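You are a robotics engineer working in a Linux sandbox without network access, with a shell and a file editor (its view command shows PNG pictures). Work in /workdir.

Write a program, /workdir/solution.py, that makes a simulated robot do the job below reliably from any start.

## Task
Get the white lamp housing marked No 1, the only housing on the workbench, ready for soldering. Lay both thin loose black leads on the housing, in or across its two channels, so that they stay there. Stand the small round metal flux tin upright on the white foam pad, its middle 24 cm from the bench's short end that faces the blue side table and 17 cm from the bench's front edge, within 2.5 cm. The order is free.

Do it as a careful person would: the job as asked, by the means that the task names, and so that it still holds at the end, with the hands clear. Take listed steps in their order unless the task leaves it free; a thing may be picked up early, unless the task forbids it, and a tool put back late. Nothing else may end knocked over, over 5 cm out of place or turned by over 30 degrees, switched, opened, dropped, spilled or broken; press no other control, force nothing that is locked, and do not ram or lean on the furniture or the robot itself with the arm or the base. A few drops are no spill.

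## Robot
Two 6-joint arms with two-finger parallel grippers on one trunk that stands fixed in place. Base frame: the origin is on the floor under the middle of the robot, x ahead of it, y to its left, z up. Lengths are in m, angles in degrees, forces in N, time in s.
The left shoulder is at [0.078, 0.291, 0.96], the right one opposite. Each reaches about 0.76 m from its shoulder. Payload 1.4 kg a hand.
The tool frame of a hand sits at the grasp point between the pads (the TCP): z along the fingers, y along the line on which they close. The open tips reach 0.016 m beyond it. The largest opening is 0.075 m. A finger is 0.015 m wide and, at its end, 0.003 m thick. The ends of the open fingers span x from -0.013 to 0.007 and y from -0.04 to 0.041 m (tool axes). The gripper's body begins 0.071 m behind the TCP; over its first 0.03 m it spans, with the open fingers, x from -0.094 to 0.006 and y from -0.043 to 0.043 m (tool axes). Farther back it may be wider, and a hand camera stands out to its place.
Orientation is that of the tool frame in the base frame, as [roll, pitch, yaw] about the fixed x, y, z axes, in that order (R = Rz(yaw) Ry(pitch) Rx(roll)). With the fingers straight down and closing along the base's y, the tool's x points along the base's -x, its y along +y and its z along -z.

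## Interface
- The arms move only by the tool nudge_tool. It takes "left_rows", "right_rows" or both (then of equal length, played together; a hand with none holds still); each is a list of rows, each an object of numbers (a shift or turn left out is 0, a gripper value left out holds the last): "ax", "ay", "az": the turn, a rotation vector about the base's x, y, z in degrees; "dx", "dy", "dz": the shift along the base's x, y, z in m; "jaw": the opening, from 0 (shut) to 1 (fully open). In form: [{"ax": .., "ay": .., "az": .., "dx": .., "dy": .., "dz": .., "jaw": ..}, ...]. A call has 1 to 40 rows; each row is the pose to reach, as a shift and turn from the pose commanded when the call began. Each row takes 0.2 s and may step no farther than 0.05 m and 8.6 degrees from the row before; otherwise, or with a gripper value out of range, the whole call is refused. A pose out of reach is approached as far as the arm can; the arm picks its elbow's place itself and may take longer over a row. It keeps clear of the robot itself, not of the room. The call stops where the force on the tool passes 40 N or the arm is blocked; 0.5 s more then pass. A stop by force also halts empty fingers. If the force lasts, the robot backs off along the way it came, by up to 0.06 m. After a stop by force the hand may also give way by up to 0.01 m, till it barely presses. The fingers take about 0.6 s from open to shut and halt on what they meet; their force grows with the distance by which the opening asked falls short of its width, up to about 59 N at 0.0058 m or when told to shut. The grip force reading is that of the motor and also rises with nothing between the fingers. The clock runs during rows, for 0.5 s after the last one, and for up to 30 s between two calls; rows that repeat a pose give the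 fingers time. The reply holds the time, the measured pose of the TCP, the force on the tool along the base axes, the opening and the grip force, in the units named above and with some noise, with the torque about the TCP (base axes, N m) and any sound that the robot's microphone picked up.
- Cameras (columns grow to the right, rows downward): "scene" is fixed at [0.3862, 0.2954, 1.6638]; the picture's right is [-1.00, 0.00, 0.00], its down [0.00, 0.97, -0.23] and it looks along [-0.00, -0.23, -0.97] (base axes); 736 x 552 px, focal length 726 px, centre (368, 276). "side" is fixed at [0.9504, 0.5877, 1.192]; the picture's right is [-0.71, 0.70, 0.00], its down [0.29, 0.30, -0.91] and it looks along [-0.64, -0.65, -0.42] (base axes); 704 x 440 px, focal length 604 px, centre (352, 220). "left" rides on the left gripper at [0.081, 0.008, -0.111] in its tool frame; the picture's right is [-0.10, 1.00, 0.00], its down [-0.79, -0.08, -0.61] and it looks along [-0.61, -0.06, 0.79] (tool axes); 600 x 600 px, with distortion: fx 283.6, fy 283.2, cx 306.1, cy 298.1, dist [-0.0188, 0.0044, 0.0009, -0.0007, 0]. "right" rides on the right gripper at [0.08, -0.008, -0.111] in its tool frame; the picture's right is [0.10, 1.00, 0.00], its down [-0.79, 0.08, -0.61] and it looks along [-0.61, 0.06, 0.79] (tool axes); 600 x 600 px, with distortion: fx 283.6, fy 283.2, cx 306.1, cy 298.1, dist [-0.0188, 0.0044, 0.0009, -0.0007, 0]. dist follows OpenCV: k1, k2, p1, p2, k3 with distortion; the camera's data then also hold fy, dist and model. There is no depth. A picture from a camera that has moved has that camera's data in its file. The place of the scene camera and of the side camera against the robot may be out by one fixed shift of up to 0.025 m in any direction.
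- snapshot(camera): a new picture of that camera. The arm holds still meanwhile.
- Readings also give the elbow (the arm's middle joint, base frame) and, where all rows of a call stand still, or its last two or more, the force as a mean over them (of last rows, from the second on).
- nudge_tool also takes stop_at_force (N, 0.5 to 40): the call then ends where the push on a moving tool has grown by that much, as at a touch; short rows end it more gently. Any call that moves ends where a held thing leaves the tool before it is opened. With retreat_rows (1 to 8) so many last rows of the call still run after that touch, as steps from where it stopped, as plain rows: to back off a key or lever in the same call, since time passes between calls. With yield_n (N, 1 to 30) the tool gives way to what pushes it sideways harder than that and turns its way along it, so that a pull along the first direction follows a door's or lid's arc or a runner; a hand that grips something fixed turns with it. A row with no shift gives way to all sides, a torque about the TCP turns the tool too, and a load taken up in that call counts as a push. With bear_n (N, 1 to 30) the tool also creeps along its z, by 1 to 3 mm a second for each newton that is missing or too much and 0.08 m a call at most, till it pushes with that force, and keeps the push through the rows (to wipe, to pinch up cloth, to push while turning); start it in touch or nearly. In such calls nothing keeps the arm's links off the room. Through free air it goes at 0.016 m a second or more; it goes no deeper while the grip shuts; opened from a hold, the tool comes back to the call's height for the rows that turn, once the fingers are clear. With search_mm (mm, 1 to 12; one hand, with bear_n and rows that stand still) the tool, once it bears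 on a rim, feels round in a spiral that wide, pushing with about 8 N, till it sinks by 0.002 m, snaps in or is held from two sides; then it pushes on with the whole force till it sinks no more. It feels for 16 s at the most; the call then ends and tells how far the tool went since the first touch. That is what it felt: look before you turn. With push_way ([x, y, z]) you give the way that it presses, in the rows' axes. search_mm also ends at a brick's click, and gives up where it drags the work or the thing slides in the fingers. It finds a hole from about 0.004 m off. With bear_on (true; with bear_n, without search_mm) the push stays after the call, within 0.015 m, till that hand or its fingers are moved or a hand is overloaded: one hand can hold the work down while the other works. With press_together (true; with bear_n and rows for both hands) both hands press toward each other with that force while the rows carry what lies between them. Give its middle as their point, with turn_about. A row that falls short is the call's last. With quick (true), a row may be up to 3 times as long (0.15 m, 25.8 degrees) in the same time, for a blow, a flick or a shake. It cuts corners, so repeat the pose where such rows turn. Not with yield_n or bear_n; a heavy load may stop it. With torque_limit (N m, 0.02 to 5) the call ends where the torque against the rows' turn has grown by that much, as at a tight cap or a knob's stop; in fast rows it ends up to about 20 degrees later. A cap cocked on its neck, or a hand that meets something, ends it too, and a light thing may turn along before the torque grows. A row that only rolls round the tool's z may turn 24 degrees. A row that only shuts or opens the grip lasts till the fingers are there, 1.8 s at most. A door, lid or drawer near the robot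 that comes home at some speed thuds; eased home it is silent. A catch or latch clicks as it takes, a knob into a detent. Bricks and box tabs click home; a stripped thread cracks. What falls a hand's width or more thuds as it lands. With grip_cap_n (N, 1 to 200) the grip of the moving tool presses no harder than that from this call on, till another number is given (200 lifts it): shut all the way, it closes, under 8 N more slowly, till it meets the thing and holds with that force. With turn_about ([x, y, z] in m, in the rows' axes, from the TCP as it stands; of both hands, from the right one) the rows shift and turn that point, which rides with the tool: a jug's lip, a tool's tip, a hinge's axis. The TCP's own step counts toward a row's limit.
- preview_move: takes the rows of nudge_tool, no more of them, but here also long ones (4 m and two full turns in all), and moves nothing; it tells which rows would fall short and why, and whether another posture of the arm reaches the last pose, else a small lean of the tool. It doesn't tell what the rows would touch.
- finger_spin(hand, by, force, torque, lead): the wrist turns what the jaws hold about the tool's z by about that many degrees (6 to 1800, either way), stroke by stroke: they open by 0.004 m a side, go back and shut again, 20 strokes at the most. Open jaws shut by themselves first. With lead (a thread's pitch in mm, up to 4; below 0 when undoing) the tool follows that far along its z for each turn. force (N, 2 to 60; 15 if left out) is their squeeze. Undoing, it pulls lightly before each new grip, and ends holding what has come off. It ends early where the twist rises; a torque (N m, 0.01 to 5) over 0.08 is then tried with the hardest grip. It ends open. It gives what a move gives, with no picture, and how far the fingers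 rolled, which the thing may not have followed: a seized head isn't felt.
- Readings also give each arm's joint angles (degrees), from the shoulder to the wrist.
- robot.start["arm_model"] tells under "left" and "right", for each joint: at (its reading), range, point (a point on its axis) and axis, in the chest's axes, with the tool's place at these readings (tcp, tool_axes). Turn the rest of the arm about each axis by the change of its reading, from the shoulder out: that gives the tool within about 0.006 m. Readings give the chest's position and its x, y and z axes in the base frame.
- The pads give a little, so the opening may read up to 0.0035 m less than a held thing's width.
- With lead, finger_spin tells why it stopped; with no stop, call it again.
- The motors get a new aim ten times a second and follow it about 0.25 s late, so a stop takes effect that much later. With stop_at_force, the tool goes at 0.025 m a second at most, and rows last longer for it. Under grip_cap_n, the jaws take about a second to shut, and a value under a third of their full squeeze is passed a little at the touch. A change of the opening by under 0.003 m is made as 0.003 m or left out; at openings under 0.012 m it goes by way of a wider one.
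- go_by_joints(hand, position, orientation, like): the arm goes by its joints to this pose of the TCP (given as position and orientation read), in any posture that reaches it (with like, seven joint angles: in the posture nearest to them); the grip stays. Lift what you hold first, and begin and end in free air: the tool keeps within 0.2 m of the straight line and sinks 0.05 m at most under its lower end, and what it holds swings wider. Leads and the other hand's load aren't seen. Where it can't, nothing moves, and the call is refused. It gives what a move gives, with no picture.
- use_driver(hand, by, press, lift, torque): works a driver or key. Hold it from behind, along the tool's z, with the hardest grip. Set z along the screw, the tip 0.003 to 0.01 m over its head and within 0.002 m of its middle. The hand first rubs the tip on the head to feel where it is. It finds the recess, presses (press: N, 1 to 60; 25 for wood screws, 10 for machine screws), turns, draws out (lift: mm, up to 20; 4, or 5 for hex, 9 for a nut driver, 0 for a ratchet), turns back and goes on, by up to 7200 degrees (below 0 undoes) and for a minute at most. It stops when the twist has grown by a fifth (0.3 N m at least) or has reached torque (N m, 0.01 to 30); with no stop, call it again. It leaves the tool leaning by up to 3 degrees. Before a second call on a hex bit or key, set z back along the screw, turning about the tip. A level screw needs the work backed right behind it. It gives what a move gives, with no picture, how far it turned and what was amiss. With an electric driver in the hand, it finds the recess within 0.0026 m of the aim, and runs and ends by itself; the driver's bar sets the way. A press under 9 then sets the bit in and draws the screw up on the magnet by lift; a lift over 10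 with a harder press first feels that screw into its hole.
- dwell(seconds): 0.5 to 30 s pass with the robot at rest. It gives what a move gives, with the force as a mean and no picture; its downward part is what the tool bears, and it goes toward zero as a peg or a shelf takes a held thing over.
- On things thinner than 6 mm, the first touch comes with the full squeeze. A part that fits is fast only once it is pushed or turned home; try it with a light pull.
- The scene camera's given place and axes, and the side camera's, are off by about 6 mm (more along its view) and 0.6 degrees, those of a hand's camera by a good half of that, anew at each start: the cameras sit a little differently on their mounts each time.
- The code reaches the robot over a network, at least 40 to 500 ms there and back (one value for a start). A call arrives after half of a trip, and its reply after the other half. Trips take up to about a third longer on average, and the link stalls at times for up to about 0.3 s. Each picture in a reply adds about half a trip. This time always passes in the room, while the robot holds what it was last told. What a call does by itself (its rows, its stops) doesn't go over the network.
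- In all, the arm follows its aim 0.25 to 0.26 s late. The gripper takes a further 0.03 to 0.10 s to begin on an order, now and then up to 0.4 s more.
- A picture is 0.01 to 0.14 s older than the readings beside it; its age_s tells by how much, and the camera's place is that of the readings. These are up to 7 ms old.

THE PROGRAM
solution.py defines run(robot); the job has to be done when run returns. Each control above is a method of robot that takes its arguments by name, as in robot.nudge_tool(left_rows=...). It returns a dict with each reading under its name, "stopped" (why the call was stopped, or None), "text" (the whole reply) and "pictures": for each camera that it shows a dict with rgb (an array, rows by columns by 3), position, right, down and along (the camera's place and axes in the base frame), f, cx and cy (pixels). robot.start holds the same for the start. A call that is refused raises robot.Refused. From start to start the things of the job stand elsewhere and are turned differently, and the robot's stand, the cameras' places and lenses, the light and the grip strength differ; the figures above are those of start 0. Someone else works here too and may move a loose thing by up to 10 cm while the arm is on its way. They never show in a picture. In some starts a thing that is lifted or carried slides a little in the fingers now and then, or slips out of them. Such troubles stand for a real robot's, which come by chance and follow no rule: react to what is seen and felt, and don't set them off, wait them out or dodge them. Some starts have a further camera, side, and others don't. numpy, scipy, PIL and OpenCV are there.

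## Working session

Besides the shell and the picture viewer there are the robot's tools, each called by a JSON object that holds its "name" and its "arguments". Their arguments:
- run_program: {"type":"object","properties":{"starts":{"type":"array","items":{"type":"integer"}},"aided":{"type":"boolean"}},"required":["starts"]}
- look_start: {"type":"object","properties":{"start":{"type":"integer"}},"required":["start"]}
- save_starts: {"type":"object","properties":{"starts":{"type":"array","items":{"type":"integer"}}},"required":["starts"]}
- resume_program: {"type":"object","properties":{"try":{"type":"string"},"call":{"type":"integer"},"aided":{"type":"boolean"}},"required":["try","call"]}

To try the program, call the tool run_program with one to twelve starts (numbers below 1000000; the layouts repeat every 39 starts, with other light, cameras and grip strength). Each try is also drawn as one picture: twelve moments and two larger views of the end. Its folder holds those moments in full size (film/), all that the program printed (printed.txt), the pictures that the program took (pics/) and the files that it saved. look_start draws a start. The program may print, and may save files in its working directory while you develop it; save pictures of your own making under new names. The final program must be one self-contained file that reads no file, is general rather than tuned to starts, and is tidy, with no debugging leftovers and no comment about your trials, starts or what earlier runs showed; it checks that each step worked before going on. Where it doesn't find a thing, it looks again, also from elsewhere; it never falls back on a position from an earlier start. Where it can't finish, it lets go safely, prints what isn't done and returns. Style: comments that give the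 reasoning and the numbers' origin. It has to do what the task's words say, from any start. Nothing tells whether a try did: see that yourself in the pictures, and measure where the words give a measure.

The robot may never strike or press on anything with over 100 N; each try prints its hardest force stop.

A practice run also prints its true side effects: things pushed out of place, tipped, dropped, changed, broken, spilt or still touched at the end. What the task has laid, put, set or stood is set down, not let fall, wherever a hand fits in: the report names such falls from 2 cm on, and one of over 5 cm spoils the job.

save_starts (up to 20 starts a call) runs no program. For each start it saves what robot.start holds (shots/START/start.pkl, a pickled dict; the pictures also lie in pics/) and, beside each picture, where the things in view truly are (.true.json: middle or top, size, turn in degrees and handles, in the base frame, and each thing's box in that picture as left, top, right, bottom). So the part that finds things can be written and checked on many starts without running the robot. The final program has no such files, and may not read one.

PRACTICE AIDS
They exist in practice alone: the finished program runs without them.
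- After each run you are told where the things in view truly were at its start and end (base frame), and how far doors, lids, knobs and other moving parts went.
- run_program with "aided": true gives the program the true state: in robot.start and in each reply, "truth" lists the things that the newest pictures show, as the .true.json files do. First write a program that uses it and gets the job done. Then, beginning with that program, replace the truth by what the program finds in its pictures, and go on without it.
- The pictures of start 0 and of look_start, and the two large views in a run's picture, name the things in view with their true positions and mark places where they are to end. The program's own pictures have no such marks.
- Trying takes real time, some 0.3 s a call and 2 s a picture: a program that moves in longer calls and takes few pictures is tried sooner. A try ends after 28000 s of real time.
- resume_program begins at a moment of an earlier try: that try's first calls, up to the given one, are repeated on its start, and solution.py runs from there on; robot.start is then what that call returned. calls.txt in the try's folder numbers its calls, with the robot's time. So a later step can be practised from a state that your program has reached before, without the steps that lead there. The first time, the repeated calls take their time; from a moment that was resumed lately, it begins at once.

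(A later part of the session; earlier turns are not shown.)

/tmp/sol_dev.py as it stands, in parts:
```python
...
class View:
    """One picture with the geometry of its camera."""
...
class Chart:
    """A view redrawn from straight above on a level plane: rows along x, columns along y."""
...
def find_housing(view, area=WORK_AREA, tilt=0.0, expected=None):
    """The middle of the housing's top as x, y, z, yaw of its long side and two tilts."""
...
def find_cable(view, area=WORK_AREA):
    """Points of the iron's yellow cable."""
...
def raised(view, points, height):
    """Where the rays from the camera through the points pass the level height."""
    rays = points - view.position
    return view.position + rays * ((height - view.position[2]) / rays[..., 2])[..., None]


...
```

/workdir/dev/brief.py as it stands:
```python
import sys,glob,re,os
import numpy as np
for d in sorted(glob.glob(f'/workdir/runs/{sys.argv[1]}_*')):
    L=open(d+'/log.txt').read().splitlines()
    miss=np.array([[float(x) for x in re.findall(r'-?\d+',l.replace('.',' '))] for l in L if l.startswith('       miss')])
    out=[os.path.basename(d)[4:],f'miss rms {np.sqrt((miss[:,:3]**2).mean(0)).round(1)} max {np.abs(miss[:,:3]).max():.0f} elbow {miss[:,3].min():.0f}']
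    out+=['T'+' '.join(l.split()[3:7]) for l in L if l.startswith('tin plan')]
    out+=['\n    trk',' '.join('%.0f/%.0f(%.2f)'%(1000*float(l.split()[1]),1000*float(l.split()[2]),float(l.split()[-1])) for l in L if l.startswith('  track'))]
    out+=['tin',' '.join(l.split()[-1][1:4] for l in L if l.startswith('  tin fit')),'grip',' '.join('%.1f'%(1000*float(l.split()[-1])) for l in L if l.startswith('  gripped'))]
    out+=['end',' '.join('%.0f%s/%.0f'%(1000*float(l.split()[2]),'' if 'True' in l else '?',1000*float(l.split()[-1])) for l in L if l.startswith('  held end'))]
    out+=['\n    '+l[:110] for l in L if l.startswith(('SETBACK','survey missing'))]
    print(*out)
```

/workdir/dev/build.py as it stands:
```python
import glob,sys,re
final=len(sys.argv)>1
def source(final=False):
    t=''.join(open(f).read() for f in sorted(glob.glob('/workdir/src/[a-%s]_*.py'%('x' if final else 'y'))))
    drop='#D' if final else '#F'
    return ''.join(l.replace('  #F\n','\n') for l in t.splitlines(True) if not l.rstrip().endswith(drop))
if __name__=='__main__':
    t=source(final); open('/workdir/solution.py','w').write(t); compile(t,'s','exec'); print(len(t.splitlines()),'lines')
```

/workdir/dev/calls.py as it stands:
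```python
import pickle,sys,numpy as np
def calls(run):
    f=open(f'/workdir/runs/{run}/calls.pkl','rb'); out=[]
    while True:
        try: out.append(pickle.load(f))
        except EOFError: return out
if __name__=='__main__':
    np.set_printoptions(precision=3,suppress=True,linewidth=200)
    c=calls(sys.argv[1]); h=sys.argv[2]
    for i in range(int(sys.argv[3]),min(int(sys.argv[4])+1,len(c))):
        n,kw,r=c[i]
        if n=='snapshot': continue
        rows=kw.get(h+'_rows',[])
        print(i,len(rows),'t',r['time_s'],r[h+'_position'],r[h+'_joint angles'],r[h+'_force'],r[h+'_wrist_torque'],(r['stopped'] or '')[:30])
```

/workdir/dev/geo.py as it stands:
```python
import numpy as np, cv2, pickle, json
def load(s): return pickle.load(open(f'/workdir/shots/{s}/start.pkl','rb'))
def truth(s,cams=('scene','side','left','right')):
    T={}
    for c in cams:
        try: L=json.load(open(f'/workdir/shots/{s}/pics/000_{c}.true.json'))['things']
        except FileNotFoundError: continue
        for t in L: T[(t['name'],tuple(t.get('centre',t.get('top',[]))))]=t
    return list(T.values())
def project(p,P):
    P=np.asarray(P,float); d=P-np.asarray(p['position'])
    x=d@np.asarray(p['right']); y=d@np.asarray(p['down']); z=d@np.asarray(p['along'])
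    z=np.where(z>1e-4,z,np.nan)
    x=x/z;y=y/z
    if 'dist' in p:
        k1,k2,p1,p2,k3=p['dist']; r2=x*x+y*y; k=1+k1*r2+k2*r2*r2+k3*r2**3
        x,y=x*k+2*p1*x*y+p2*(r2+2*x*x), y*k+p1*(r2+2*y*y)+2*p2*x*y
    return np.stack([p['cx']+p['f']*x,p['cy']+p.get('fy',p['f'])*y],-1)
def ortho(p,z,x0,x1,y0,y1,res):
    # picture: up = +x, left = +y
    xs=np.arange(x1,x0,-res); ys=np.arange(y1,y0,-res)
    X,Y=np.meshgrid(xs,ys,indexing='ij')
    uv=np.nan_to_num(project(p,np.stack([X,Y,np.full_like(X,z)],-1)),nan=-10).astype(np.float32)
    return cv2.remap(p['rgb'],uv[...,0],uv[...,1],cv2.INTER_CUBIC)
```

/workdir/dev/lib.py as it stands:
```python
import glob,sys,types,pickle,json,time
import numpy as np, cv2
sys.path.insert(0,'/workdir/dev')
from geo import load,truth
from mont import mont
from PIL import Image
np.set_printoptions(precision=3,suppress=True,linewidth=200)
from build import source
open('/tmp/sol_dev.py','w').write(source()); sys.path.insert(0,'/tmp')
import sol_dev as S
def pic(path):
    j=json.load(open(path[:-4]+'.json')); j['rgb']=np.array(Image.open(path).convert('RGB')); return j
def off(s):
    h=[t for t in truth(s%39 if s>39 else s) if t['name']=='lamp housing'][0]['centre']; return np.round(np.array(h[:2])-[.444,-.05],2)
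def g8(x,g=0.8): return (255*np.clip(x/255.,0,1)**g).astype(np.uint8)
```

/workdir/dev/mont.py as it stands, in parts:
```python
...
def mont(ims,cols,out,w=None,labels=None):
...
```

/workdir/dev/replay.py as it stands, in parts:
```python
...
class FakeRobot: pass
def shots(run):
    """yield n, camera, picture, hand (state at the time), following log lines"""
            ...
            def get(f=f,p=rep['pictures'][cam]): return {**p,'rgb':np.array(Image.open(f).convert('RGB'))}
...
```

{"name": "run_program", "arguments": {"starts": [157,132,141,124,134,138,119,120,121,122,123,125]}}

```text
start 157: the program ran to its end; ended at 131 s after 83 calls; force stops 0; side effects: none; picture: runs/019_start157/film.png
truly, at the start (base frame, m): connector lead middle [0.538, 0.107, 0.767], turned 42.0 degrees; lamp housing middle [0.444, -0.05, 0.786], turned -88.0 degrees; connector lead middle [0.64, 0.186, 0.764], turned -179.0 degrees; flux tin middle [0.582, -0.109, 0.783], turned -70.0 degrees; white foam pad top [0.56, 0.21, 0.762], turned -90.0 degrees; led strip middle [0.443, -0.23, 0.761], turned -90.0 degrees; soldering iron plug middle [0.459, 0.2, 0.665], turned -90.0 degrees; soldering iron switch middle [0.459, 0.1, 0.669], turned to 11.0 degrees (shut -11.0, open 11.0); led strip middle [0.478, -0.222, 0.762], turned -91.0 degrees; led strip middle [0.452, -0.26, 0.763], turned 94.0 degrees; led strip middle [0.487, -0.217, 0.766], turned -90.0 degrees; led strip middle [0.492, -0.196, 0.761], turned 87.0 degrees; led strip middle [0.461, -0.261, 0.764], turned -88.0 degrees; led strip middle [0.478, -0.248, 0.766], turned -90.0 degrees; led strip middle [0.503, -0.222, 0.763], turned 89.0 degrees; led strip middle [0.516, -0.219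, 0.761], turned -90.0 degrees
truly, at the end (base frame, m): connector lead middle [0.437, -0.029, 0.809], turned 28.0 degrees; lamp housing middle [0.444, -0.05, 0.786], turned -88.0 degrees; connector lead middle [0.444, -0.059, 0.811], turned -169.0 degrees; flux tin middle [0.563, 0.165, 0.773], turned -78.0 degrees; white foam pad top [0.56, 0.21, 0.762], turned -90.0 degrees; board offcut middle [0.449, -0.451, 0.761], turned 173.0 degrees; board offcut middle [0.472, -0.469, 0.761], turned -96.0 degrees; board offcut middle [0.481, -0.487, 0.761], turned -124.0 degrees; board offcut middle [0.473, -0.373, 0.761], turned -176.0 degrees; wire stripper handle middle [0.497, -0.389, 0.765], turned to -0.0 degrees (shut 38.0, open 0.0); led strip panel middle [0.536, -0.586, 0.761], turned -95.0 degrees; insulation scrap middle [0.478, -0.346, 0.761], turned -70.0 degrees; tip thermometer middle [0.505, -0.745, 0.775], turned -90.0 degrees; insulation scrap middle [0.508, -0.354, 0.761], turned -39.0 degrees; led strip middle [0.452, -0.26, 0.763], turned 94.0 degrees; led strip middle [0.461, -0.261, 0.764], turned -88.0 degrees
truly, parts that move: soldering iron switch turns from -11 (shut) to 11 (open) degrees: 11 at the start, 11 to 11 on the way, 11 at the end; wire stripper handle turns from 38 (shut) to 0 (open) degrees: -0 at the start, -0 to -0 on the way, -0 at the end; housing carton front flap turns from 0 (shut) to 130 (open) degrees: -0 at the start, -0 to -0 on the way, -0 at the end
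Done: both leads lie on the housing and the tin stands at its place.

start 132: the program ran to its end; ended at 175 s after 105 calls; force stops 0; side effects: none; picture: runs/019_start132/film.png
truly, at the start (base frame, m): connector lead middle [0.53, 0.199, 0.767], turned -57.0 degrees; lamp housing middle [0.494, 0.0, 0.786], turned -88.0 degrees; connector lead middle [0.695, 0.221, 0.764], turned 44.0 degrees; flux tin middle [0.632, -0.059, 0.783], turned -70.0 degrees; white foam pad top [0.61, 0.26, 0.762], turned -90.0 degrees; led strip middle [0.493, -0.18, 0.761], turned -90.0 degrees; led strip middle [0.502, -0.21, 0.763], turned 94.0 degrees; led strip middle [0.528, -0.172, 0.762], turned -91.0 degrees; led strip middle [0.511, -0.211, 0.764], turned -88.0 degrees; led strip middle [0.537, -0.167, 0.766], turned -90.0 degrees; led strip middle [0.542, -0.146, 0.761], turned 87.0 degrees; led strip middle [0.528, -0.198, 0.766], turned -90.0 degrees; led strip middle [0.553, -0.172, 0.763], turned 89.0 degrees; led strip middle [0.566, -0.169, 0.761], turned -90.0 degrees; led strip middle [0.568, -0.181, 0.765], turned 106.0 degrees; led strip middle [0.576, -0.166, 0.763], turned -92.0 degrees
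truly, at the end (base frame, m): connector lead middle [0.481, 0.022, 0.808], turned 33.0 degrees; lamp housing middle [0.494, 0.0, 0.786], turned -88.0 degrees; connector lead middle [0.498, -0.033, 0.81], turned -7.0 degrees; flux tin middle [0.614, 0.209, 0.773], turned -95.0 degrees; white foam pad top [0.61, 0.26, 0.762], turned -90.0 degrees; board offcut middle [0.499, -0.401, 0.761], turned 173.0 degrees; board offcut middle [0.522, -0.419, 0.761], turned -96.0 degrees; board offcut middle [0.531, -0.437, 0.761], turned -124.0 degrees; tip thermometer middle [0.555, -0.695, 0.775], turned -90.0 degrees; led strip panel middle [0.586, -0.536, 0.761], turned -95.0 degrees; board offcut middle [0.523, -0.323, 0.761], turned -176.0 degrees
truly, parts that move: housing carton front flap turns from 0 (shut) to 130 (open) degrees: -0 at the start, -0 to -0 on the way, -0 at the end
Done: both leads lie on the housing and the tin stands at its place.

start 141: the program ran to its end; ended at 171 s after 108 calls; force stops 0; side effects: none; picture: runs/019_start141/film.png
truly, at the start (base frame, m): connector lead middle [0.535, 0.122, 0.766], turned 24.0 degrees; lamp housing middle [0.494, 0.0, 0.786], turned -88.0 degrees; connector lead middle [0.662, 0.22, 0.765], turned -53.0 degrees; flux tin middle [0.632, -0.059, 0.783], turned -70.0 degrees; white foam pad top [0.61, 0.26, 0.762], turned -90.0 degrees; led strip middle [0.493, -0.18, 0.761], turned -90.0 degrees; led strip middle [0.502, -0.21, 0.763], turned 94.0 degrees; led strip middle [0.511, -0.211, 0.764], turned -88.0 degrees; led strip middle [0.528, -0.172, 0.762], turned -91.0 degrees; led strip middle [0.537, -0.167, 0.766], turned -90.0 degrees; led strip middle [0.528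, -0.198, 0.766], turned -90.0 degrees; led strip middle [0.542, -0.146, 0.761], turned 87.0 degrees; led strip middle [0.553, -0.172, 0.763], turned 89.0 degrees; led strip middle [0.566, -0.169, 0.761], turned -90.0 degrees; led strip middle [0.568, -0.181, 0.765], turned 106.0 degrees; led strip middle [0.576, -0.166, 0.763], turned -92.0 degrees
truly, at the end (base frame, m): connector lead middle [0.49, -0.02, 0.811], turned 32.0 degrees; lamp housing middle [0.494, 0.0, 0.786], turned -88.0 degrees; connector lead middle [0.507, 0.005, 0.812], turned -2.0 degrees; flux tin middle [0.614, 0.209, 0.773], turned -89.0 degrees; white foam pad top [0.61, 0.26, 0.762], turned -90.0 degrees; board offcut middle [0.499, -0.401, 0.761], turned 173.0 degrees; board offcut middle [0.522, -0.419, 0.761], turned -96.0 degrees; board offcut middle [0.531, -0.437, 0.761], turned -124.0 degrees; tip thermometer middle [0.555, -0.695, 0.775], turned -90.0 degrees; led strip panel middle [0.586, -0.536, 0.761], turned -95.0 degrees; board offcut middle [0.523, -0.323, 0.761], turned -176.0 degrees
truly, parts that move: wire stripper handle turns from 38 (shut) to 0 (open) degrees: -0 at the start, -0 to -0 on the way, -0 at the end; housing carton front flap turns from 0 (shut) to 130 (open) degrees: -0 at the start, -0 to -0 on the way, -0 at the end
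Done: both leads lie on the housing and the tin stands at its place.

start 124: the program ran to its end; ended at 145 s after 84 calls; force stops 0; side effects: none; picture: runs/019_start124/film.png
truly, at the start (base frame, m): connector lead middle [0.512, 0.132, 0.767], turned 40.0 degrees; lamp housing middle [0.394, 0.0, 0.786], turned -88.0 degrees; connector lead middle [0.581, 0.244, 0.766], turned -155.0 degrees; flux tin middle [0.532, -0.059, 0.783], turned -70.0 degrees; white foam pad top [0.51, 0.26, 0.762], turned -90.0 degrees; led strip middle [0.393, -0.18, 0.761], turned -90.0 degrees; led strip middle [0.437, -0.167, 0.766], turned -90.0 degrees; led strip middle [0.442, -0.146, 0.761], turned 87.0 degrees; led strip middle [0.428, -0.172, 0.762], turned -91.0 degrees; led strip middle [0.402, -0.21, 0.763], turned 94.0 degrees; led strip middle [0.428, -0.198, 0.766], turned -90.0 degrees; led strip middle [0.411, -0.211, 0.764], turned -88.0 degrees; led strip middle [0.453, -0.171, 0.763], turned 89.0 degrees; led strip middle [0.466, -0.169, 0.761], turned -90.0 degrees; led strip middle [0.468, -0.181, 0.765], turned 106.0 degrees; led strip middle [0.476, -0.166, 0.763], turned -92.0 degrees
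truly, at the end (base frame, m): connector lead middle [0.386, -0.014, 0.809], turned 33.0 degrees; lamp housing middle [0.394, -0.001, 0.786], turned -88.0 degrees; connector lead middle [0.393, 0.03, 0.811], turned -168.0 degrees; flux tin middle [0.514, 0.214, 0.773], turned -76.0 degrees; white foam pad top [0.51, 0.26, 0.762], turned -90.0 degrees; board offcut middle [0.399, -0.401, 0.761], turned 173.0 degrees; board offcut middle [0.431, -0.437, 0.761], turned -124.0 degrees; board offcut middle [0.422, -0.419, 0.761], turned -96.0 degrees; led strip panel middle [0.486, -0.536, 0.761], turned -95.0 degrees; tip thermometer middle [0.455, -0.695, 0.775], turned -90.0 degrees; insulation scrap middle [0.442, -0.388, 0.761], turned -122.0 degrees; insulation scrap middle [0.395, -0.33, 0.761], turned -178.0 degrees; insulation scrap middle [0.416, -0.317, 0.761], turned -170.0 degrees; board offcut middle [0.423, -0.323, 0.761], turned -176.0 degrees; wire stripper handle middle [0.447, -0.339, 0.765], turned to -0.0 degrees (shut 38.0, open 0.0); insulation scrap middle [0.432, -0.312, 0.761], turned -83.0 degrees
truly, parts that move: wire stripper handle turns from 38 (shut) to 0 (open) degrees: -0 at the start, -0 to -0 on the way, -0 at the end; housing carton front flap turns from 0 (shut) to 130 (open) degrees: -0 at the start, -0 to -0 on the way, -0 at the end
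Done: both leads lie on the housing and the tin stands at its place.

start 134: the program ran to its end; ended at 176 s after 109 calls; force stops 0; side effects: none; picture: runs/019_start134/film.png
truly, at the start (base frame, m): connector lead middle [0.527, 0.128, 0.767], turned 148.0 degrees; lamp housing middle [0.444, -0.05, 0.786], turned -88.0 degrees; connector lead middle [0.638, 0.155, 0.769], turned 105.0 degrees; flux tin middle [0.582, -0.109, 0.783], turned -70.0 degrees; white foam pad top [0.56, 0.21, 0.762], turned -90.0 degrees; led strip middle [0.443, -0.23, 0.761], turned -90.0 degrees; led strip middle [0.492, -0.196, 0.761], turned 87.0 degrees; led strip middle [0.478, -0.222, 0.762], turned -91.0 degrees; led strip middle [0.487, -0.217, 0.766], turned -90.0 degrees; led strip middle [0.452, -0.26, 0.763], turned 94.0 degrees; led strip middle [0.461, -0.261, 0.764], turned -88.0 degrees; led strip middle [0.478, -0.248, 0.766], turned -90.0 degrees; led strip middle [0.503, -0.222, 0.763], turned 89.0 degrees; led strip middle [0.516, -0.219, 0.761], turned -90.0 degrees; led strip middle [0.518, -0.231, 0.765], turned 106.0 degrees; led strip middle [0.526, -0.216, 0.763], turned -92.0 degrees
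truly, at the end (base frame, m): connector lead middle [0.442, -0.034, 0.815], turned -150.0 degrees; lamp housing middle [0.447, -0.055, 0.786], turned -87.0 degrees; connector lead middle [0.451, -0.061, 0.811], turned -170.0 degrees; flux tin middle [0.563, 0.159, 0.773], turned -72.0 degrees; white foam pad top [0.56, 0.21, 0.762], turned -90.0 degrees; board offcut middle [0.449, -0.451, 0.761], turned 173.0 degrees; board offcut middle [0.472, -0.469, 0.761], turned -96.0 degrees; board offcut middle [0.481, -0.487, 0.761], turned -124.0 degrees; board offcut middle [0.473, -0.373, 0.761], turned -176.0 degrees; wire stripper handle middle [0.497, -0.389, 0.765], turned to -0.0 degrees (shut 38.0, open 0.0); insulation scrap middle [0.459, -0.338, 0.761], turned -107.0 degrees; insulation scrap middle [0.478, -0.346, 0.761], turned -70.0 degrees; led strip panel middle [0.536, -0.586, 0.761], turned -95.0 degrees; tip thermometer middle [0.505, -0.745, 0.775], turned -90.0 degrees; led strip middle [0.452, -0.26, 0.763], turned 94.0 degrees; led strip middle [0.461, -0.261, 0.764], turned -88.0 degrees
truly, parts that move: wire stripper handle turns from 38 (shut) to 0 (open) degrees: -0 at the start, -0 to -0 on the way, -0 at the end; housing carton front flap turns from 0 (shut) to 130 (open) degrees: -0 at the start, -0 to -0 on the way, -0 at the end
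Done: both leads lie on the housing and the tin stands at its place.

start 138: the program ran to its end; ended at 157 s after 84 calls; force stops 0; side effects: none; picture: runs/019_start138/film.png
truly, at the start (base frame, m): connector lead middle [0.586, 0.087, 0.767], turned -155.0 degrees; lamp housing middle [0.444, -0.05, 0.786], turned -88.0 degrees; connector lead middle [0.509, 0.164, 0.764], turned -180.0 degrees; flux tin middle [0.582, -0.109, 0.783], turned -70.0 degrees; white foam pad top [0.56, 0.21, 0.762], turned -90.0 degrees; led strip middle [0.443, -0.23, 0.761], turned -90.0 degrees; led strip middle [0.478, -0.222, 0.762], turned -91.0 degrees; led strip middle [0.452, -0.26, 0.763], turned 94.0 degrees; led strip middle [0.487, -0.217, 0.766], turned -90.0 degrees; led strip middle [0.492, -0.196, 0.761], turned 87.0 degrees; led strip middle [0.461, -0.261, 0.764], turned -88.0 degrees; led strip middle [0.478, -0.248, 0.766], turned -90.0 degrees; led strip middle [0.503, -0.222, 0.763], turned 89.0 degrees; led strip middle [0.516, -0.219, 0.761], turned -90.0 degrees; led strip middle [0.518, -0.231, 0.765], turned 106.0 degrees; led strip middle [0.526, -0.216, 0.763], turned -92.0 degrees
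truly, at the end (base frame, m): connector lead middle [0.437, -0.071, 0.812], turned -153.0 degrees; lamp housing middle [0.444, -0.05, 0.786], turned -88.0 degrees; connector lead middle [0.441, -0.026, 0.81], turned -172.0 degrees; flux tin middle [0.567, 0.161, 0.773], turned -75.0 degrees; white foam pad top [0.56, 0.21, 0.762], turned -90.0 degrees; board offcut middle [0.449, -0.451, 0.761], turned 173.0 degrees; board offcut middle [0.472, -0.469, 0.761], turned -96.0 degrees; board offcut middle [0.481, -0.487, 0.761], turned -124.0 degrees; insulation scrap middle [0.466, -0.367, 0.761], turned -170.0 degrees; board offcut middle [0.473, -0.373, 0.761], turned -176.0 degrees; wire stripper handle middle [0.497, -0.389, 0.765], turned to -0.0 degrees (shut 38.0, open 0.0); insulation scrap middle [0.459, -0.338, 0.761], turned -107.0 degrees; insulation scrap middle [0.474, -0.353, 0.761], turned -92.0 degrees; insulation scrap middle [0.482, -0.362, 0.761], turned -83.0 degrees; led strip panel middle [0.536, -0.586, 0.761], turned -95.0 degrees; insulation scrap middle [0.478, -0.346, 0.761], turned -70.0 degrees
truly, parts that move: wire stripper handle turns from 38 (shut) to 0 (open) degrees: -0 at the start, -0 to -0 on the way, -0 at the end
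Done: both leads lie on the housing and the tin stands at its place.

start 119: the program ran to its end; ended at 270 s after 159 calls; force stops 0; side effects: none; picture: runs/019_start119/film.png
truly, at the start (base frame, m): connector lead middle [0.613, 0.072, 0.767], turned 66.0 degrees; lamp housing middle [0.494, -0.1, 0.786], turned -88.0 degrees; connector lead middle [0.542, 0.163, 0.764], turned -173.0 degrees; flux tin middle [0.632, -0.159, 0.783], turned -70.0 degrees; white foam pad top [0.61, 0.16, 0.762], turned -90.0 degrees; soldering iron plug middle [0.509, 0.15, 0.665], turned -90.0 degrees; soldering iron switch middle [0.509, 0.05, 0.669], turned to 11.0 degrees (shut -11.0, open 11.0); led strip middle [0.493, -0.28, 0.761], turned -90.0 degrees; led strip middle [0.528, -0.272, 0.762], turned -91.0 degrees; led strip middle [0.502, -0.31, 0.763], turned 94.0 degrees; led strip middle [0.542, -0.246, 0.761], turned 87.0 degrees; led strip middle [0.537, -0.267, 0.766], turned -90.0 degrees; led strip middle [0.511, -0.311, 0.764], turned -88.0 degrees; led strip middle [0.528, -0.298, 0.766], turned -90.0 degrees; led strip middle [0.552, -0.272, 0.763], turned 89.0 degrees; led strip middle [0.566, -0.269, 0.761], turned -90.0 degrees
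truly, at the end (base frame, m): connector lead middle [0.488, -0.13, 0.809], turned 24.0 degrees; lamp housing middle [0.495, -0.101, 0.786], turned -88.0 degrees; connector lead middle [0.49, -0.08, 0.81], turned -178.0 degrees; flux tin middle [0.608, 0.109, 0.773], turned -130.0 degrees; white foam pad top [0.61, 0.16, 0.762], turned -90.0 degrees; board offcut middle [0.499, -0.501, 0.761], turned 173.0 degrees; board offcut middle [0.522, -0.519, 0.761], turned -96.0 degrees; board offcut middle [0.531, -0.537, 0.761], turned -124.0 degrees; board offcut middle [0.523, -0.423, 0.761], turned -176.0 degrees; insulation scrap middle [0.509, -0.388, 0.761], turned -107.0 degrees; wire stripper handle middle [0.547, -0.439, 0.765], turned to -0.0 degrees (shut 38.0, open 0.0); led strip middle [0.502, -0.31, 0.763], turned 94.0 degrees
truly, parts that move: soldering iron switch turns from -11 (shut) to 11 (open) degrees: 11 at the start, 11 to 11 on the way, 11 at the end; wire stripper handle turns from 38 (shut) to 0 (open) degrees: -0 at the start, -0 to -0 on the way, -0 at the end; housing carton front flap turns from 0 (shut) to 130 (open) degrees: -0 at the start, -0 to -0 on the way, -0 at the end
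Setback: the thing slipped from the fingers
Setback: the thing slipped from the fingers
Setback: the thing slipped from the fingers
Done: both leads lie on the housing and the tin stands at its place.

start 120: the program ran to its end; ended at 135 s after 83 calls; force stops 0; side effects: none; picture: runs/019_start120/film.png
truly, at the start (base frame, m): connector lead middle [0.515, 0.073, 0.767], turned 11.0 degrees; lamp housing middle [0.444, -0.05, 0.786], turned -88.0 degrees; connector lead middle [0.497, 0.178, 0.764], turned 150.0 degrees; flux tin middle [0.582, -0.109, 0.783], turned -70.0 degrees; white foam pad top [0.56, 0.21, 0.762], turned -90.0 degrees; led strip middle [0.443, -0.23, 0.761], turned -90.0 degrees; led strip middle [0.492, -0.196, 0.761], turned 87.0 degrees; led strip middle [0.478, -0.222, 0.762], turned -91.0 degrees; led strip middle [0.487, -0.217, 0.766], turned -90.0 degrees; led strip middle [0.452, -0.26, 0.763], turned 94.0 degrees; led strip middle [0.478, -0.248, 0.766], turned -90.0 degrees; led strip middle [0.461, -0.261, 0.764], turned -88.0 degrees; led strip middle [0.503, -0.222, 0.763], turned 89.0 degrees; soldering iron plug middle [0.459, 0.2, 0.665], turned -90.0 degrees; led strip middle [0.516, -0.219, 0.761], turned -90.0 degrees; led strip middle [0.526, -0.216, 0.763], turned -92.0 degrees
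truly, at the end (base frame, m): connector lead middle [0.437, -0.069, 0.809], turned 33.0 degrees; lamp housing middle [0.444, -0.05, 0.786], turned -88.0 degrees; connector lead middle [0.443, -0.021, 0.811], turned -168.0 degrees; flux tin middle [0.559, 0.164, 0.773], turned -65.0 degrees; white foam pad top [0.56, 0.21, 0.762], turned -90.0 degrees; board offcut middle [0.449, -0.451, 0.761], turned 173.0 degrees; board offcut middle [0.472, -0.469, 0.761], turned -96.0 degrees; board offcut middle [0.481, -0.487, 0.761], turned -124.0 degrees; board offcut middle [0.473, -0.373, 0.761], turned -176.0 degrees; wire stripper handle middle [0.497, -0.389, 0.765], turned to -0.0 degrees (shut 38.0, open 0.0); led strip panel middle [0.536, -0.586, 0.761], turned -95.0 degrees; insulation scrap middle [0.459, -0.338, 0.761], turned -107.0 degrees; insulation scrap middle [0.474, -0.353, 0.761], turned -92.0 degrees; insulation scrap middle [0.478, -0.346, 0.761], turned -70.0 degrees; tip thermometer middle [0.505, -0.745, 0.775], turned -90.0 degrees; insulation scrap middle [0.505, -0.358, 0.761], turned -58.0 degrees
truly, parts that move: wire stripper handle turns from 38 (shut) to 0 (open) degrees: -0 at the start, -0 to -0 on the way, -0 at the end; housing carton front flap turns from 0 (shut) to 130 (open) degrees: -0 at the start, -0 to -0 on the way, -0 at the end
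Done: both leads lie on the housing and the tin stands at its place.

start 121: the program ran to its end; ended at 152 s after 86 calls; force stops 0; side effects: none; picture: runs/019_start121/film.png
truly, at the start (base frame, m): connector lead middle [0.549, 0.075, 0.767], turned -142.0 degrees; lamp housing middle [0.444, -0.05, 0.786], turned -88.0 degrees; connector lead middle [0.489, 0.204, 0.764], turned -92.0 degrees; flux tin middle [0.582, -0.109, 0.783], turned -70.0 degrees; white foam pad top [0.56, 0.21, 0.762], turned -90.0 degrees; led strip middle [0.443, -0.23, 0.761], turned -90.0 degrees; led strip middle [0.452, -0.26, 0.763], turned 94.0 degrees; led strip middle [0.478, -0.222, 0.762], turned -91.0 degrees; led strip middle [0.487, -0.217, 0.766], turned -90.0 degrees; led strip middle [0.492, -0.196, 0.761], turned 87.0 degrees; led strip middle [0.461, -0.261, 0.764], turned -88.0 degrees; led strip middle [0.478, -0.248, 0.766], turned -90.0 degrees; soldering iron plug middle [0.459, 0.2, 0.665], turned -90.0 degrees; led strip middle [0.503, -0.222, 0.763], turned 89.0 degrees; led strip middle [0.516, -0.219, 0.761], turned -90.0 degrees; led strip middle [0.518, -0.231, 0.765], turned 106.0 degrees
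truly, at the end (base frame, m): connector lead middle [0.436, -0.075, 0.814], turned -164.0 degrees; lamp housing middle [0.444, -0.05, 0.786], turned -88.0 degrees; connector lead middle [0.44, -0.021, 0.81], turned -168.0 degrees; flux tin middle [0.564, 0.16, 0.773], turned -72.0 degrees; white foam pad top [0.56, 0.21, 0.762], turned -90.0 degrees; board offcut middle [0.449, -0.451, 0.761], turned 173.0 degrees; board offcut middle [0.472, -0.469, 0.761], turned -96.0 degrees; board offcut middle [0.481, -0.487, 0.761], turned -124.0 degrees; board offcut middle [0.473, -0.373, 0.761], turned -176.0 degrees; wire stripper handle middle [0.497, -0.389, 0.765], turned to -0.0 degrees (shut 38.0, open 0.0); insulation scrap middle [0.459, -0.338, 0.761], turned -107.0 degrees; led strip panel middle [0.536, -0.586, 0.761], turned -95.0 degrees; insulation scrap middle [0.505, -0.358, 0.761], turned -58.0 degrees; insulation scrap middle [0.508, -0.354, 0.761], turned -39.0 degrees; tip thermometer middle [0.505, -0.745, 0.775], turned -90.0 degrees; led strip middle [0.452, -0.26, 0.763], turned 94.0 degrees
truly, parts that move: wire stripper handle turns from 38 (shut) to 0 (open) degrees: -0 at the start, -0 to -0 on the way, -0 at the end; housing carton front flap turns from 0 (shut) to 130 (open) degrees: -0 at the start, -0 to -0 on the way, -0 at the end
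Done: both leads lie on the housing and the tin stands at its place.

start 122: the program ran to its end; ended at 125 s after 84 calls; force stops 0; side effects: none; picture: runs/019_start122/film.png
truly, at the start (base frame, m): connector lead middle [0.468, 0.135, 0.767], turned -153.0 degrees; lamp housing middle [0.394, 0.0, 0.786], turned -88.0 degrees; connector lead middle [0.443, 0.336, 0.764], turned -173.0 degrees; flux tin middle [0.532, -0.059, 0.783], turned -70.0 degrees; white foam pad top [0.51, 0.26, 0.762], turned -90.0 degrees; led strip middle [0.393, -0.18, 0.761], turned -90.0 degrees; led strip middle [0.428, -0.172, 0.762], turned -91.0 degrees; led strip middle [0.442, -0.146, 0.761], turned 87.0 degrees; led strip middle [0.437, -0.167, 0.766], turned -90.0 degrees; led strip middle [0.402, -0.21, 0.763], turned 94.0 degrees; led strip middle [0.411, -0.211, 0.764], turned -88.0 degrees; led strip middle [0.428, -0.198, 0.766], turned -90.0 degrees; led strip middle [0.453, -0.172, 0.763], turned 89.0 degrees; soldering iron middle [0.576, -0.1, 0.861], turned 52.0 degrees; led strip middle [0.466, -0.169, 0.761], turned -90.0 degrees; led strip middle [0.468, -0.181, 0.765], turned 106.0 degrees
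truly, at the end (base frame, m): connector lead middle [0.382, 0.017, 0.811], turned -143.0 degrees; lamp housing middle [0.395, -0.004, 0.786], turned -88.0 degrees; connector lead middle [0.388, -0.013, 0.81], turned -169.0 degrees; flux tin middle [0.519, 0.214, 0.773], turned -71.0 degrees; white foam pad top [0.51, 0.26, 0.762], turned -90.0 degrees; board offcut middle [0.399, -0.401, 0.761], turned 173.0 degrees; board offcut middle [0.431, -0.437, 0.761], turned -124.0 degrees; board offcut middle [0.422, -0.419, 0.761], turned -96.0 degrees; insulation scrap middle [0.401, -0.373, 0.761], turned -144.0 degrees; tip thermometer middle [0.455, -0.695, 0.775], turned -90.0 degrees; led strip panel middle [0.486, -0.536, 0.761], turned -95.0 degrees; insulation scrap middle [0.442, -0.388, 0.761], turned -122.0 degrees; insulation scrap middle [0.395, -0.33, 0.761], turned -178.0 degrees; insulation scrap middle [0.416, -0.317, 0.761], turned -170.0 degrees; board offcut middle [0.423, -0.323, 0.761], turned -176.0 degrees; wire stripper handle middle [0.447, -0.339, 0.765], turned to -0.0 degrees (shut 38.0, open 0.0)
truly, parts that move: wire stripper handle turns from 38 (shut) to 0 (open) degrees: -0 at the start, -0 to -0 on the way, -0 at the end; housing carton front flap turns from 0 (shut) to 130 (open) degrees: -0 at the start, -0 to -0 on the way, -0 at the end
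Done: both leads lie on the housing and the tin stands at its place.

start 123: the program ran to its end; ended at 150 s after 83 calls; force stops 0; side effects: none; picture: runs/019_start123/film.png
truly, at the start (base frame, m): connector lead middle [0.541, 0.093, 0.767], turned 36.0 degrees; lamp housing middle [0.444, -0.05, 0.786], turned -88.0 degrees; connector lead middle [0.498, 0.266, 0.764], turned 80.0 degrees; flux tin middle [0.582, -0.109, 0.783], turned -70.0 degrees; white foam pad top [0.56, 0.21, 0.762], turned -90.0 degrees; led strip middle [0.443, -0.23, 0.761], turned -90.0 degrees; led strip middle [0.492, -0.196, 0.761], turned 87.0 degrees; led strip middle [0.478, -0.222, 0.762], turned -91.0 degrees; led strip middle [0.487, -0.217, 0.766], turned -90.0 degrees; led strip middle [0.452, -0.26, 0.763], turned 94.0 degrees; led strip middle [0.461, -0.261, 0.764], turned -88.0 degrees; led strip middle [0.478, -0.248, 0.766], turned -90.0 degrees; led strip middle [0.503, -0.222, 0.763], turned 89.0 degrees; led strip middle [0.516, -0.219, 0.761], turned -90.0 degrees; led strip middle [0.518, -0.231, 0.765], turned 106.0 degrees; led strip middle [0.526, -0.216, 0.763], turned -92.0 degrees
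truly, at the end (base frame, m): connector lead middle [0.441, -0.072, 0.811], turned 11.0 degrees; lamp housing middle [0.444, -0.05, 0.786], turned -88.0 degrees; connector lead middle [0.439, -0.02, 0.81], turned -174.0 degrees; flux tin middle [0.57, 0.163, 0.773], turned -71.0 degrees; white foam pad top [0.56, 0.21, 0.762], turned -90.0 degrees; board offcut middle [0.449, -0.451, 0.761], turned 173.0 degrees; board offcut middle [0.472, -0.469, 0.761], turned -96.0 degrees; board offcut middle [0.481, -0.487, 0.761], turned -124.0 degrees; insulation scrap middle [0.492, -0.438, 0.761], turned -122.0 degrees; insulation scrap middle [0.466, -0.367, 0.761], turned -170.0 degrees; board offcut middle [0.473, -0.373, 0.761], turned -176.0 degrees; wire stripper handle middle [0.497, -0.389, 0.765], turned to -0.0 degrees (shut 38.0, open 0.0); insulation scrap middle [0.459, -0.338, 0.761], turned -107.0 degrees; insulation scrap middle [0.474, -0.353, 0.761], turned -92.0 degrees; led strip panel middle [0.536, -0.586, 0.761], turned -95.0 degrees; insulation scrap middle [0.478, -0.346, 0.761], turned -70.0 degrees
truly, parts that move: wire stripper handle turns from 38 (shut) to 0 (open) degrees: -0 at the start, -0 to -0 on the way, -0 at the end; housing carton front flap turns from 0 (shut) to 130 (open) degrees: -0 at the start, -0 to -0 on the way, -0 at the end
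Done: both leads lie on the housing and the tin stands at its place.

start 125: the program ran to its end; ended at 162 s after 105 calls; force stops 0; side effects: none; picture: runs/019_start125/film.png
truly, at the start (base frame, m): connector lead middle [0.557, 0.066, 0.767], turned 16.0 degrees; lamp housing middle [0.494, -0.05, 0.786], turned -88.0 degrees; connector lead middle [0.549, 0.152, 0.764], turned -173.0 degrees; flux tin middle [0.632, -0.109, 0.783], turned -70.0 degrees; white foam pad top [0.61, 0.21, 0.762], turned -90.0 degrees; led strip middle [0.493, -0.23, 0.761], turned -90.0 degrees; led strip middle [0.502, -0.26, 0.763], turned 94.0 degrees; led strip middle [0.528, -0.222, 0.762], turned -91.0 degrees; led strip middle [0.537, -0.217, 0.766], turned -90.0 degrees; led strip middle [0.511, -0.261, 0.764], turned -88.0 degrees; led strip middle [0.542, -0.196, 0.761], turned 87.0 degrees; led strip middle [0.528, -0.248, 0.766], turned -90.0 degrees; led strip middle [0.553, -0.222, 0.763], turned 89.0 degrees; led strip middle [0.566, -0.219, 0.761], turned -90.0 degrees; led strip middle [0.568, -0.231, 0.765], turned 106.0 degrees; led strip middle [0.576, -0.216, 0.763], turned -92.0 degrees
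truly, at the end (base frame, m): connector lead middle [0.49, -0.079, 0.81], turned 23.0 degrees; lamp housing middle [0.494, -0.05, 0.786], turned -88.0 degrees; connector lead middle [0.49, -0.016, 0.81], turned -166.0 degrees; flux tin middle [0.617, 0.168, 0.773], turned -72.0 degrees; white foam pad top [0.61, 0.21, 0.762], turned -90.0 degrees; board offcut middle [0.499, -0.451, 0.761], turned 173.0 degrees; board offcut middle [0.522, -0.469, 0.761], turned -96.0 degrees; board offcut middle [0.531, -0.487, 0.761], turned -124.0 degrees; board offcut middle [0.523, -0.373, 0.761], turned -176.0 degrees; insulation scrap middle [0.509, -0.338, 0.761], turned -107.0 degrees; wire stripper handle middle [0.547, -0.389, 0.765], turned to -0.0 degrees (shut 38.0, open 0.0); insulation scrap middle [0.528, -0.346, 0.761], turned -70.0 degrees; led strip panel middle [0.586, -0.586, 0.761], turned -95.0 degrees
truly, parts that move: wire stripper handle turns from 38 (shut) to 0 (open) degrees: -0 at the start, -0 to -0 on the way, -0 at the end; soldering iron switch turns from -11 (shut) to 11 (open) degrees: 11 at the start, 11 to 11 on the way, 11 at the end; housing carton front flap turns from 0 (shut) to 130 (open) degrees: -0 at the start, -0 to -0 on the way, -0 at the end
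Done: both leads lie on the housing and the tin stands at its place.
```

```bash
cd /workdir && cat > dev/ends.py <<'E'
# usage: ends.py RUNGLOB : last scene picture of each try, redrawn from above, first cable in magenta
from replay import *
ims=[];lab=[]
for d in sorted(sum([glob.glob('/workdir/runs/'+g) for g in sys.argv[1].split(',')],[])):
    run=d.split('/')[-1]
    if os.path.exists(d+'/calls.pkl'):
        gs=[g for n,cam,g,h,l in shots(run) if cam=='scene']; a,b=S.View(gs[0]()),S.View(gs[-1]())
    else:
        fs=sorted(glob.glob(d+'/pics/*_scene.png'))
        def pic(f): 
            j=json.load(open(f[:-4]+'.json')); j=j.get('camera',j); return S.View({**j,'rgb':np.array(Image.open(f).convert('RGB'))})
        a,b=pic(fs[1]),pic(fs[-1])
    H=S.find_housing(b); area=[H[:2]+[-0.09,-0.16],H[:2]+[0.25,0.34]]
    ch=S.Chart(b,0.79,area,0.001); im=g8(ch.rgb,0.7).copy()
    for p in S.raised(a,S.find_cable(a)[::5],0.79): cv2.circle(im,tuple(np.int32((p[:2]-ch.low)[::-1]/0.001)),0,(255,0,255),-1)
    ims.append(Image.fromarray(im[::-1,::-1])); lab.append(run[9:])
mont(ims,4,'/workdir/view/a.png',w=450,labels=lab)
E
grep -n import dev/lib.py; cd dev; python3 ends.py '019_*'; cd ..; python3 dev/brief.py 019 | grep -v SETB | cut -c1-220; grep -B4 "^SETBACK" runs/019_start119/log.txt | grep -v miss | cut -c1-150; grep -h "way out" runs/019*/log.txt | cut -c1-100
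```

```text
1:import glob,sys,types,pickle,json,time
2:import numpy as np, cv2
4:from geo import load,truth
5:from mont import mont
6:from PIL import Image
8:from build import source
10:import sol_dev as S
start119 miss rms [1.5 1.5 2.6] max 8 elbow 32 Tright 1 (42, 49) Tright 1 (42, 49) Tright 1 (84, 46) Tleft -1 (-42, 28) 
    trk 0/3(0.98) 3/0(0.99) 15/-3(1.00) -5/0(0.99) -5/4(1.00) -10/-2(0.98) tin .69 .71 .74 .72 .73 .74 .72 .70 .73 .64 .67 .70 grip 2.7 2.7 2.3 4.5 2.9 4.3 4.3 end 78/70 62/70 36/58 
start120 miss rms [1.2 1.1 2.3] max 5 elbow 37 Tright 1 (36, 49) 
    trk 0/0(1.00) 2/-0(1.00) -5/0(0.99) 3/-2(1.00) tin .67 .70 .74 grip 2.3 2.7 4.3 end 68/70 58/70
start121 miss rms [1.4 1.4 2.7] max 8 elbow 33 Tright 1 (48, 49) 
    trk 5/-1(1.00) -7/1(1.00) 10/4(1.00) -2/0(1.00) tin .72 .73 .76 grip 2.6 2.6 4.4 end 75/70 71/70
start122 miss rms [2.  1.6 3.5] max 11 elbow 51 Tleft -1 (-42, 31) 
    trk 5/-7(1.00) 0/1(1.00) 0/-4(1.00) 0/0(1.00) tin .59 .63 .63 grip 2.3 2.7 4.3 end 70/70 63/70
start123 miss rms [1.6 2.3 3.3] max 8 elbow 32 Tright 1 (48, 46) 
    trk 20/-8(0.96) 8/0(1.00) 15/-3(1.00) -2/4(1.00) tin .71 .72 .76 grip 2.3 2.6 4.4 end 70/70 56/58
start124 miss rms [1.6 1.7 2.3] max 6 elbow 33 Tright 1 (48, 49) 
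    trk 5/3(1.00) 0/2(1.00) 10/4(1.00) -3/2(1.00) tin .71 .76 .76 grip 2.8 2.8 4.6 end 66/70 66/58
start125 miss rms [1.2 1.2 2.6] max 7 elbow 37 Tright 1 (36, 49) Tleft 1 (18, 25) 
    trk 0/1(1.00) -2/-1(1.00) -10/-3(1.00) 7/-1(1.00) tin .68 .68 .70 .63 .64 .62 grip 2.4 2.2 3.8 4.0 end 70/70 48/58
start132 miss rms [1.8 1.2 2.7] max 7 elbow 32 Tright 1 (42, 49) Tleft -1 (-42, 22) 
    trk 0/-4(1.00) -2/-0(1.00) 0/1(0.99) -5/2(0.99) tin .69 .72 .74 .64 .64 .65 grip 2.7 2.7 4.5 3.8 end 60/70 52/58
start134 miss rms [1.9 1.3 4.1] max 14 elbow 32 Tright 1 (48, 49) 
    trk -10/-15(1.00) 7/-2(1.00) 0/-20(1.00) 7/0(1.00) -15/1(0.87) -10/-2(0.81) tin .68 .71 .74 grip 2.8 2.8 4.5 2.8 end 68/70 70/58 0?/46
start138 miss rms [1.5 1.1 1.6] max 3 elbow 33 Tright 1 (48, 49) 
    trk 0/4(1.00) 5/2(1.00) 10/4(1.00) -3/2(1.00) tin .68 .71 .71 grip 2.7 2.7 4.2 end 79/70 48/46
start141 miss rms [1.2 1.2 2.6] max 8 elbow 40 Tright 1 (48, 49) Tleft -1 (-42, 22) 
    trk 5/0(1.00) 3/3(1.00) 5/-8(0.99) -2/-2(1.00) tin .70 .72 .76 .63 .63 .63 grip 2.6 2.4 3.7 2.6 end 0?/70 66/58
start157 miss rms [1.8 1.3 2.8] max 9 elbow 32 Tright 1 (48, 49) 
    trk 5/-1(1.00) -3/0(1.00) 0/1(1.00) 2/3(1.00) tin .71 .74 .77 grip 2.6 2.6 3.6 end 60/70 50/46
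  held end 0.07844 True planned 0.07
place plan 1.528 [0.4975 -0.0681 0.811] (-2, 31)
 travel left to [0.4975 -0.0681 0.851] heights [0.85 0.85 0.85 0.85 0.85]
      #25 t48 l [0.5512 0.0711 0.8544] aim [-0.055 -0.14 -0.009] F [1. -0. 1.] op 0 stopped in row 7 (left hand): the held thing left the tool; the co
SETBACK the thing slipped from the fingers
--
    pic #90 right
      #91 t150 r [0.6137 -0.1368 0.7799] aim [-0.006 0. -0.01] F [-0. -2. 2.] op 0.0045 
  gripped 0.0045
      #92 t152 r [0.6133 -0.138 0.7985] aim [0.004 0.003 0.01] F [0. -0. 0.] op 0 stopped in row 3 (right hand): the held thing left the tool; the com
SETBACK the thing slipped from the fingers
--
    pic #109 right
 travel right to [0.6022 0.1055 0.7955] heights [0.9 0.87 0.88 0.89 0.83 0.8]
      #110 t184 r [0.6043 -0.1463 0.9017] aim [-0.006 0.251 -0.118] F [-5. -0. -1.] op 0 stopped in row 6 (right hand): the held thing left the tool; 
SETBACK the thing slipped from the fingers
  way out [-0.0242 -0.0063 -0.] [2.4365 1.1865 0.4365 0.3117 1.1873 2.5095 3.6745]
  way out [-0.0249 -0.0019 -0.] [2.4365 1.1865 0.5587 0.8044 1.6908 2.4708 3.5307]
  way out [-0.0675 -0.0332 -0.] [2.25 1. 0.25 0. 1.7156 2.1768 2.8666]
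  way out [-0.0629 -0.0275 -0.] [2.25 1. 0.25 0.3567 1.8922 2.121 4.0126]
  way out [-0.0173 0.0544 0.] [inf 2.6535 1.7395 0.0003 0.2503 1.0003 2.2503]
  way out [-0.0654 0.0063 0.] [2.25 1. 0.25 0.149 1.9866 2.8245 3.6642]
  way out [-0.0071 0.0345 0.] [3.3321 1.9869 1.4542 1.4783 1.9251 2.298 2.6037]
  way out [-0.0805 0.0037 0.] [4.1961 1.1542 0.25 0. 0.25 1.8749 3.8713]
```

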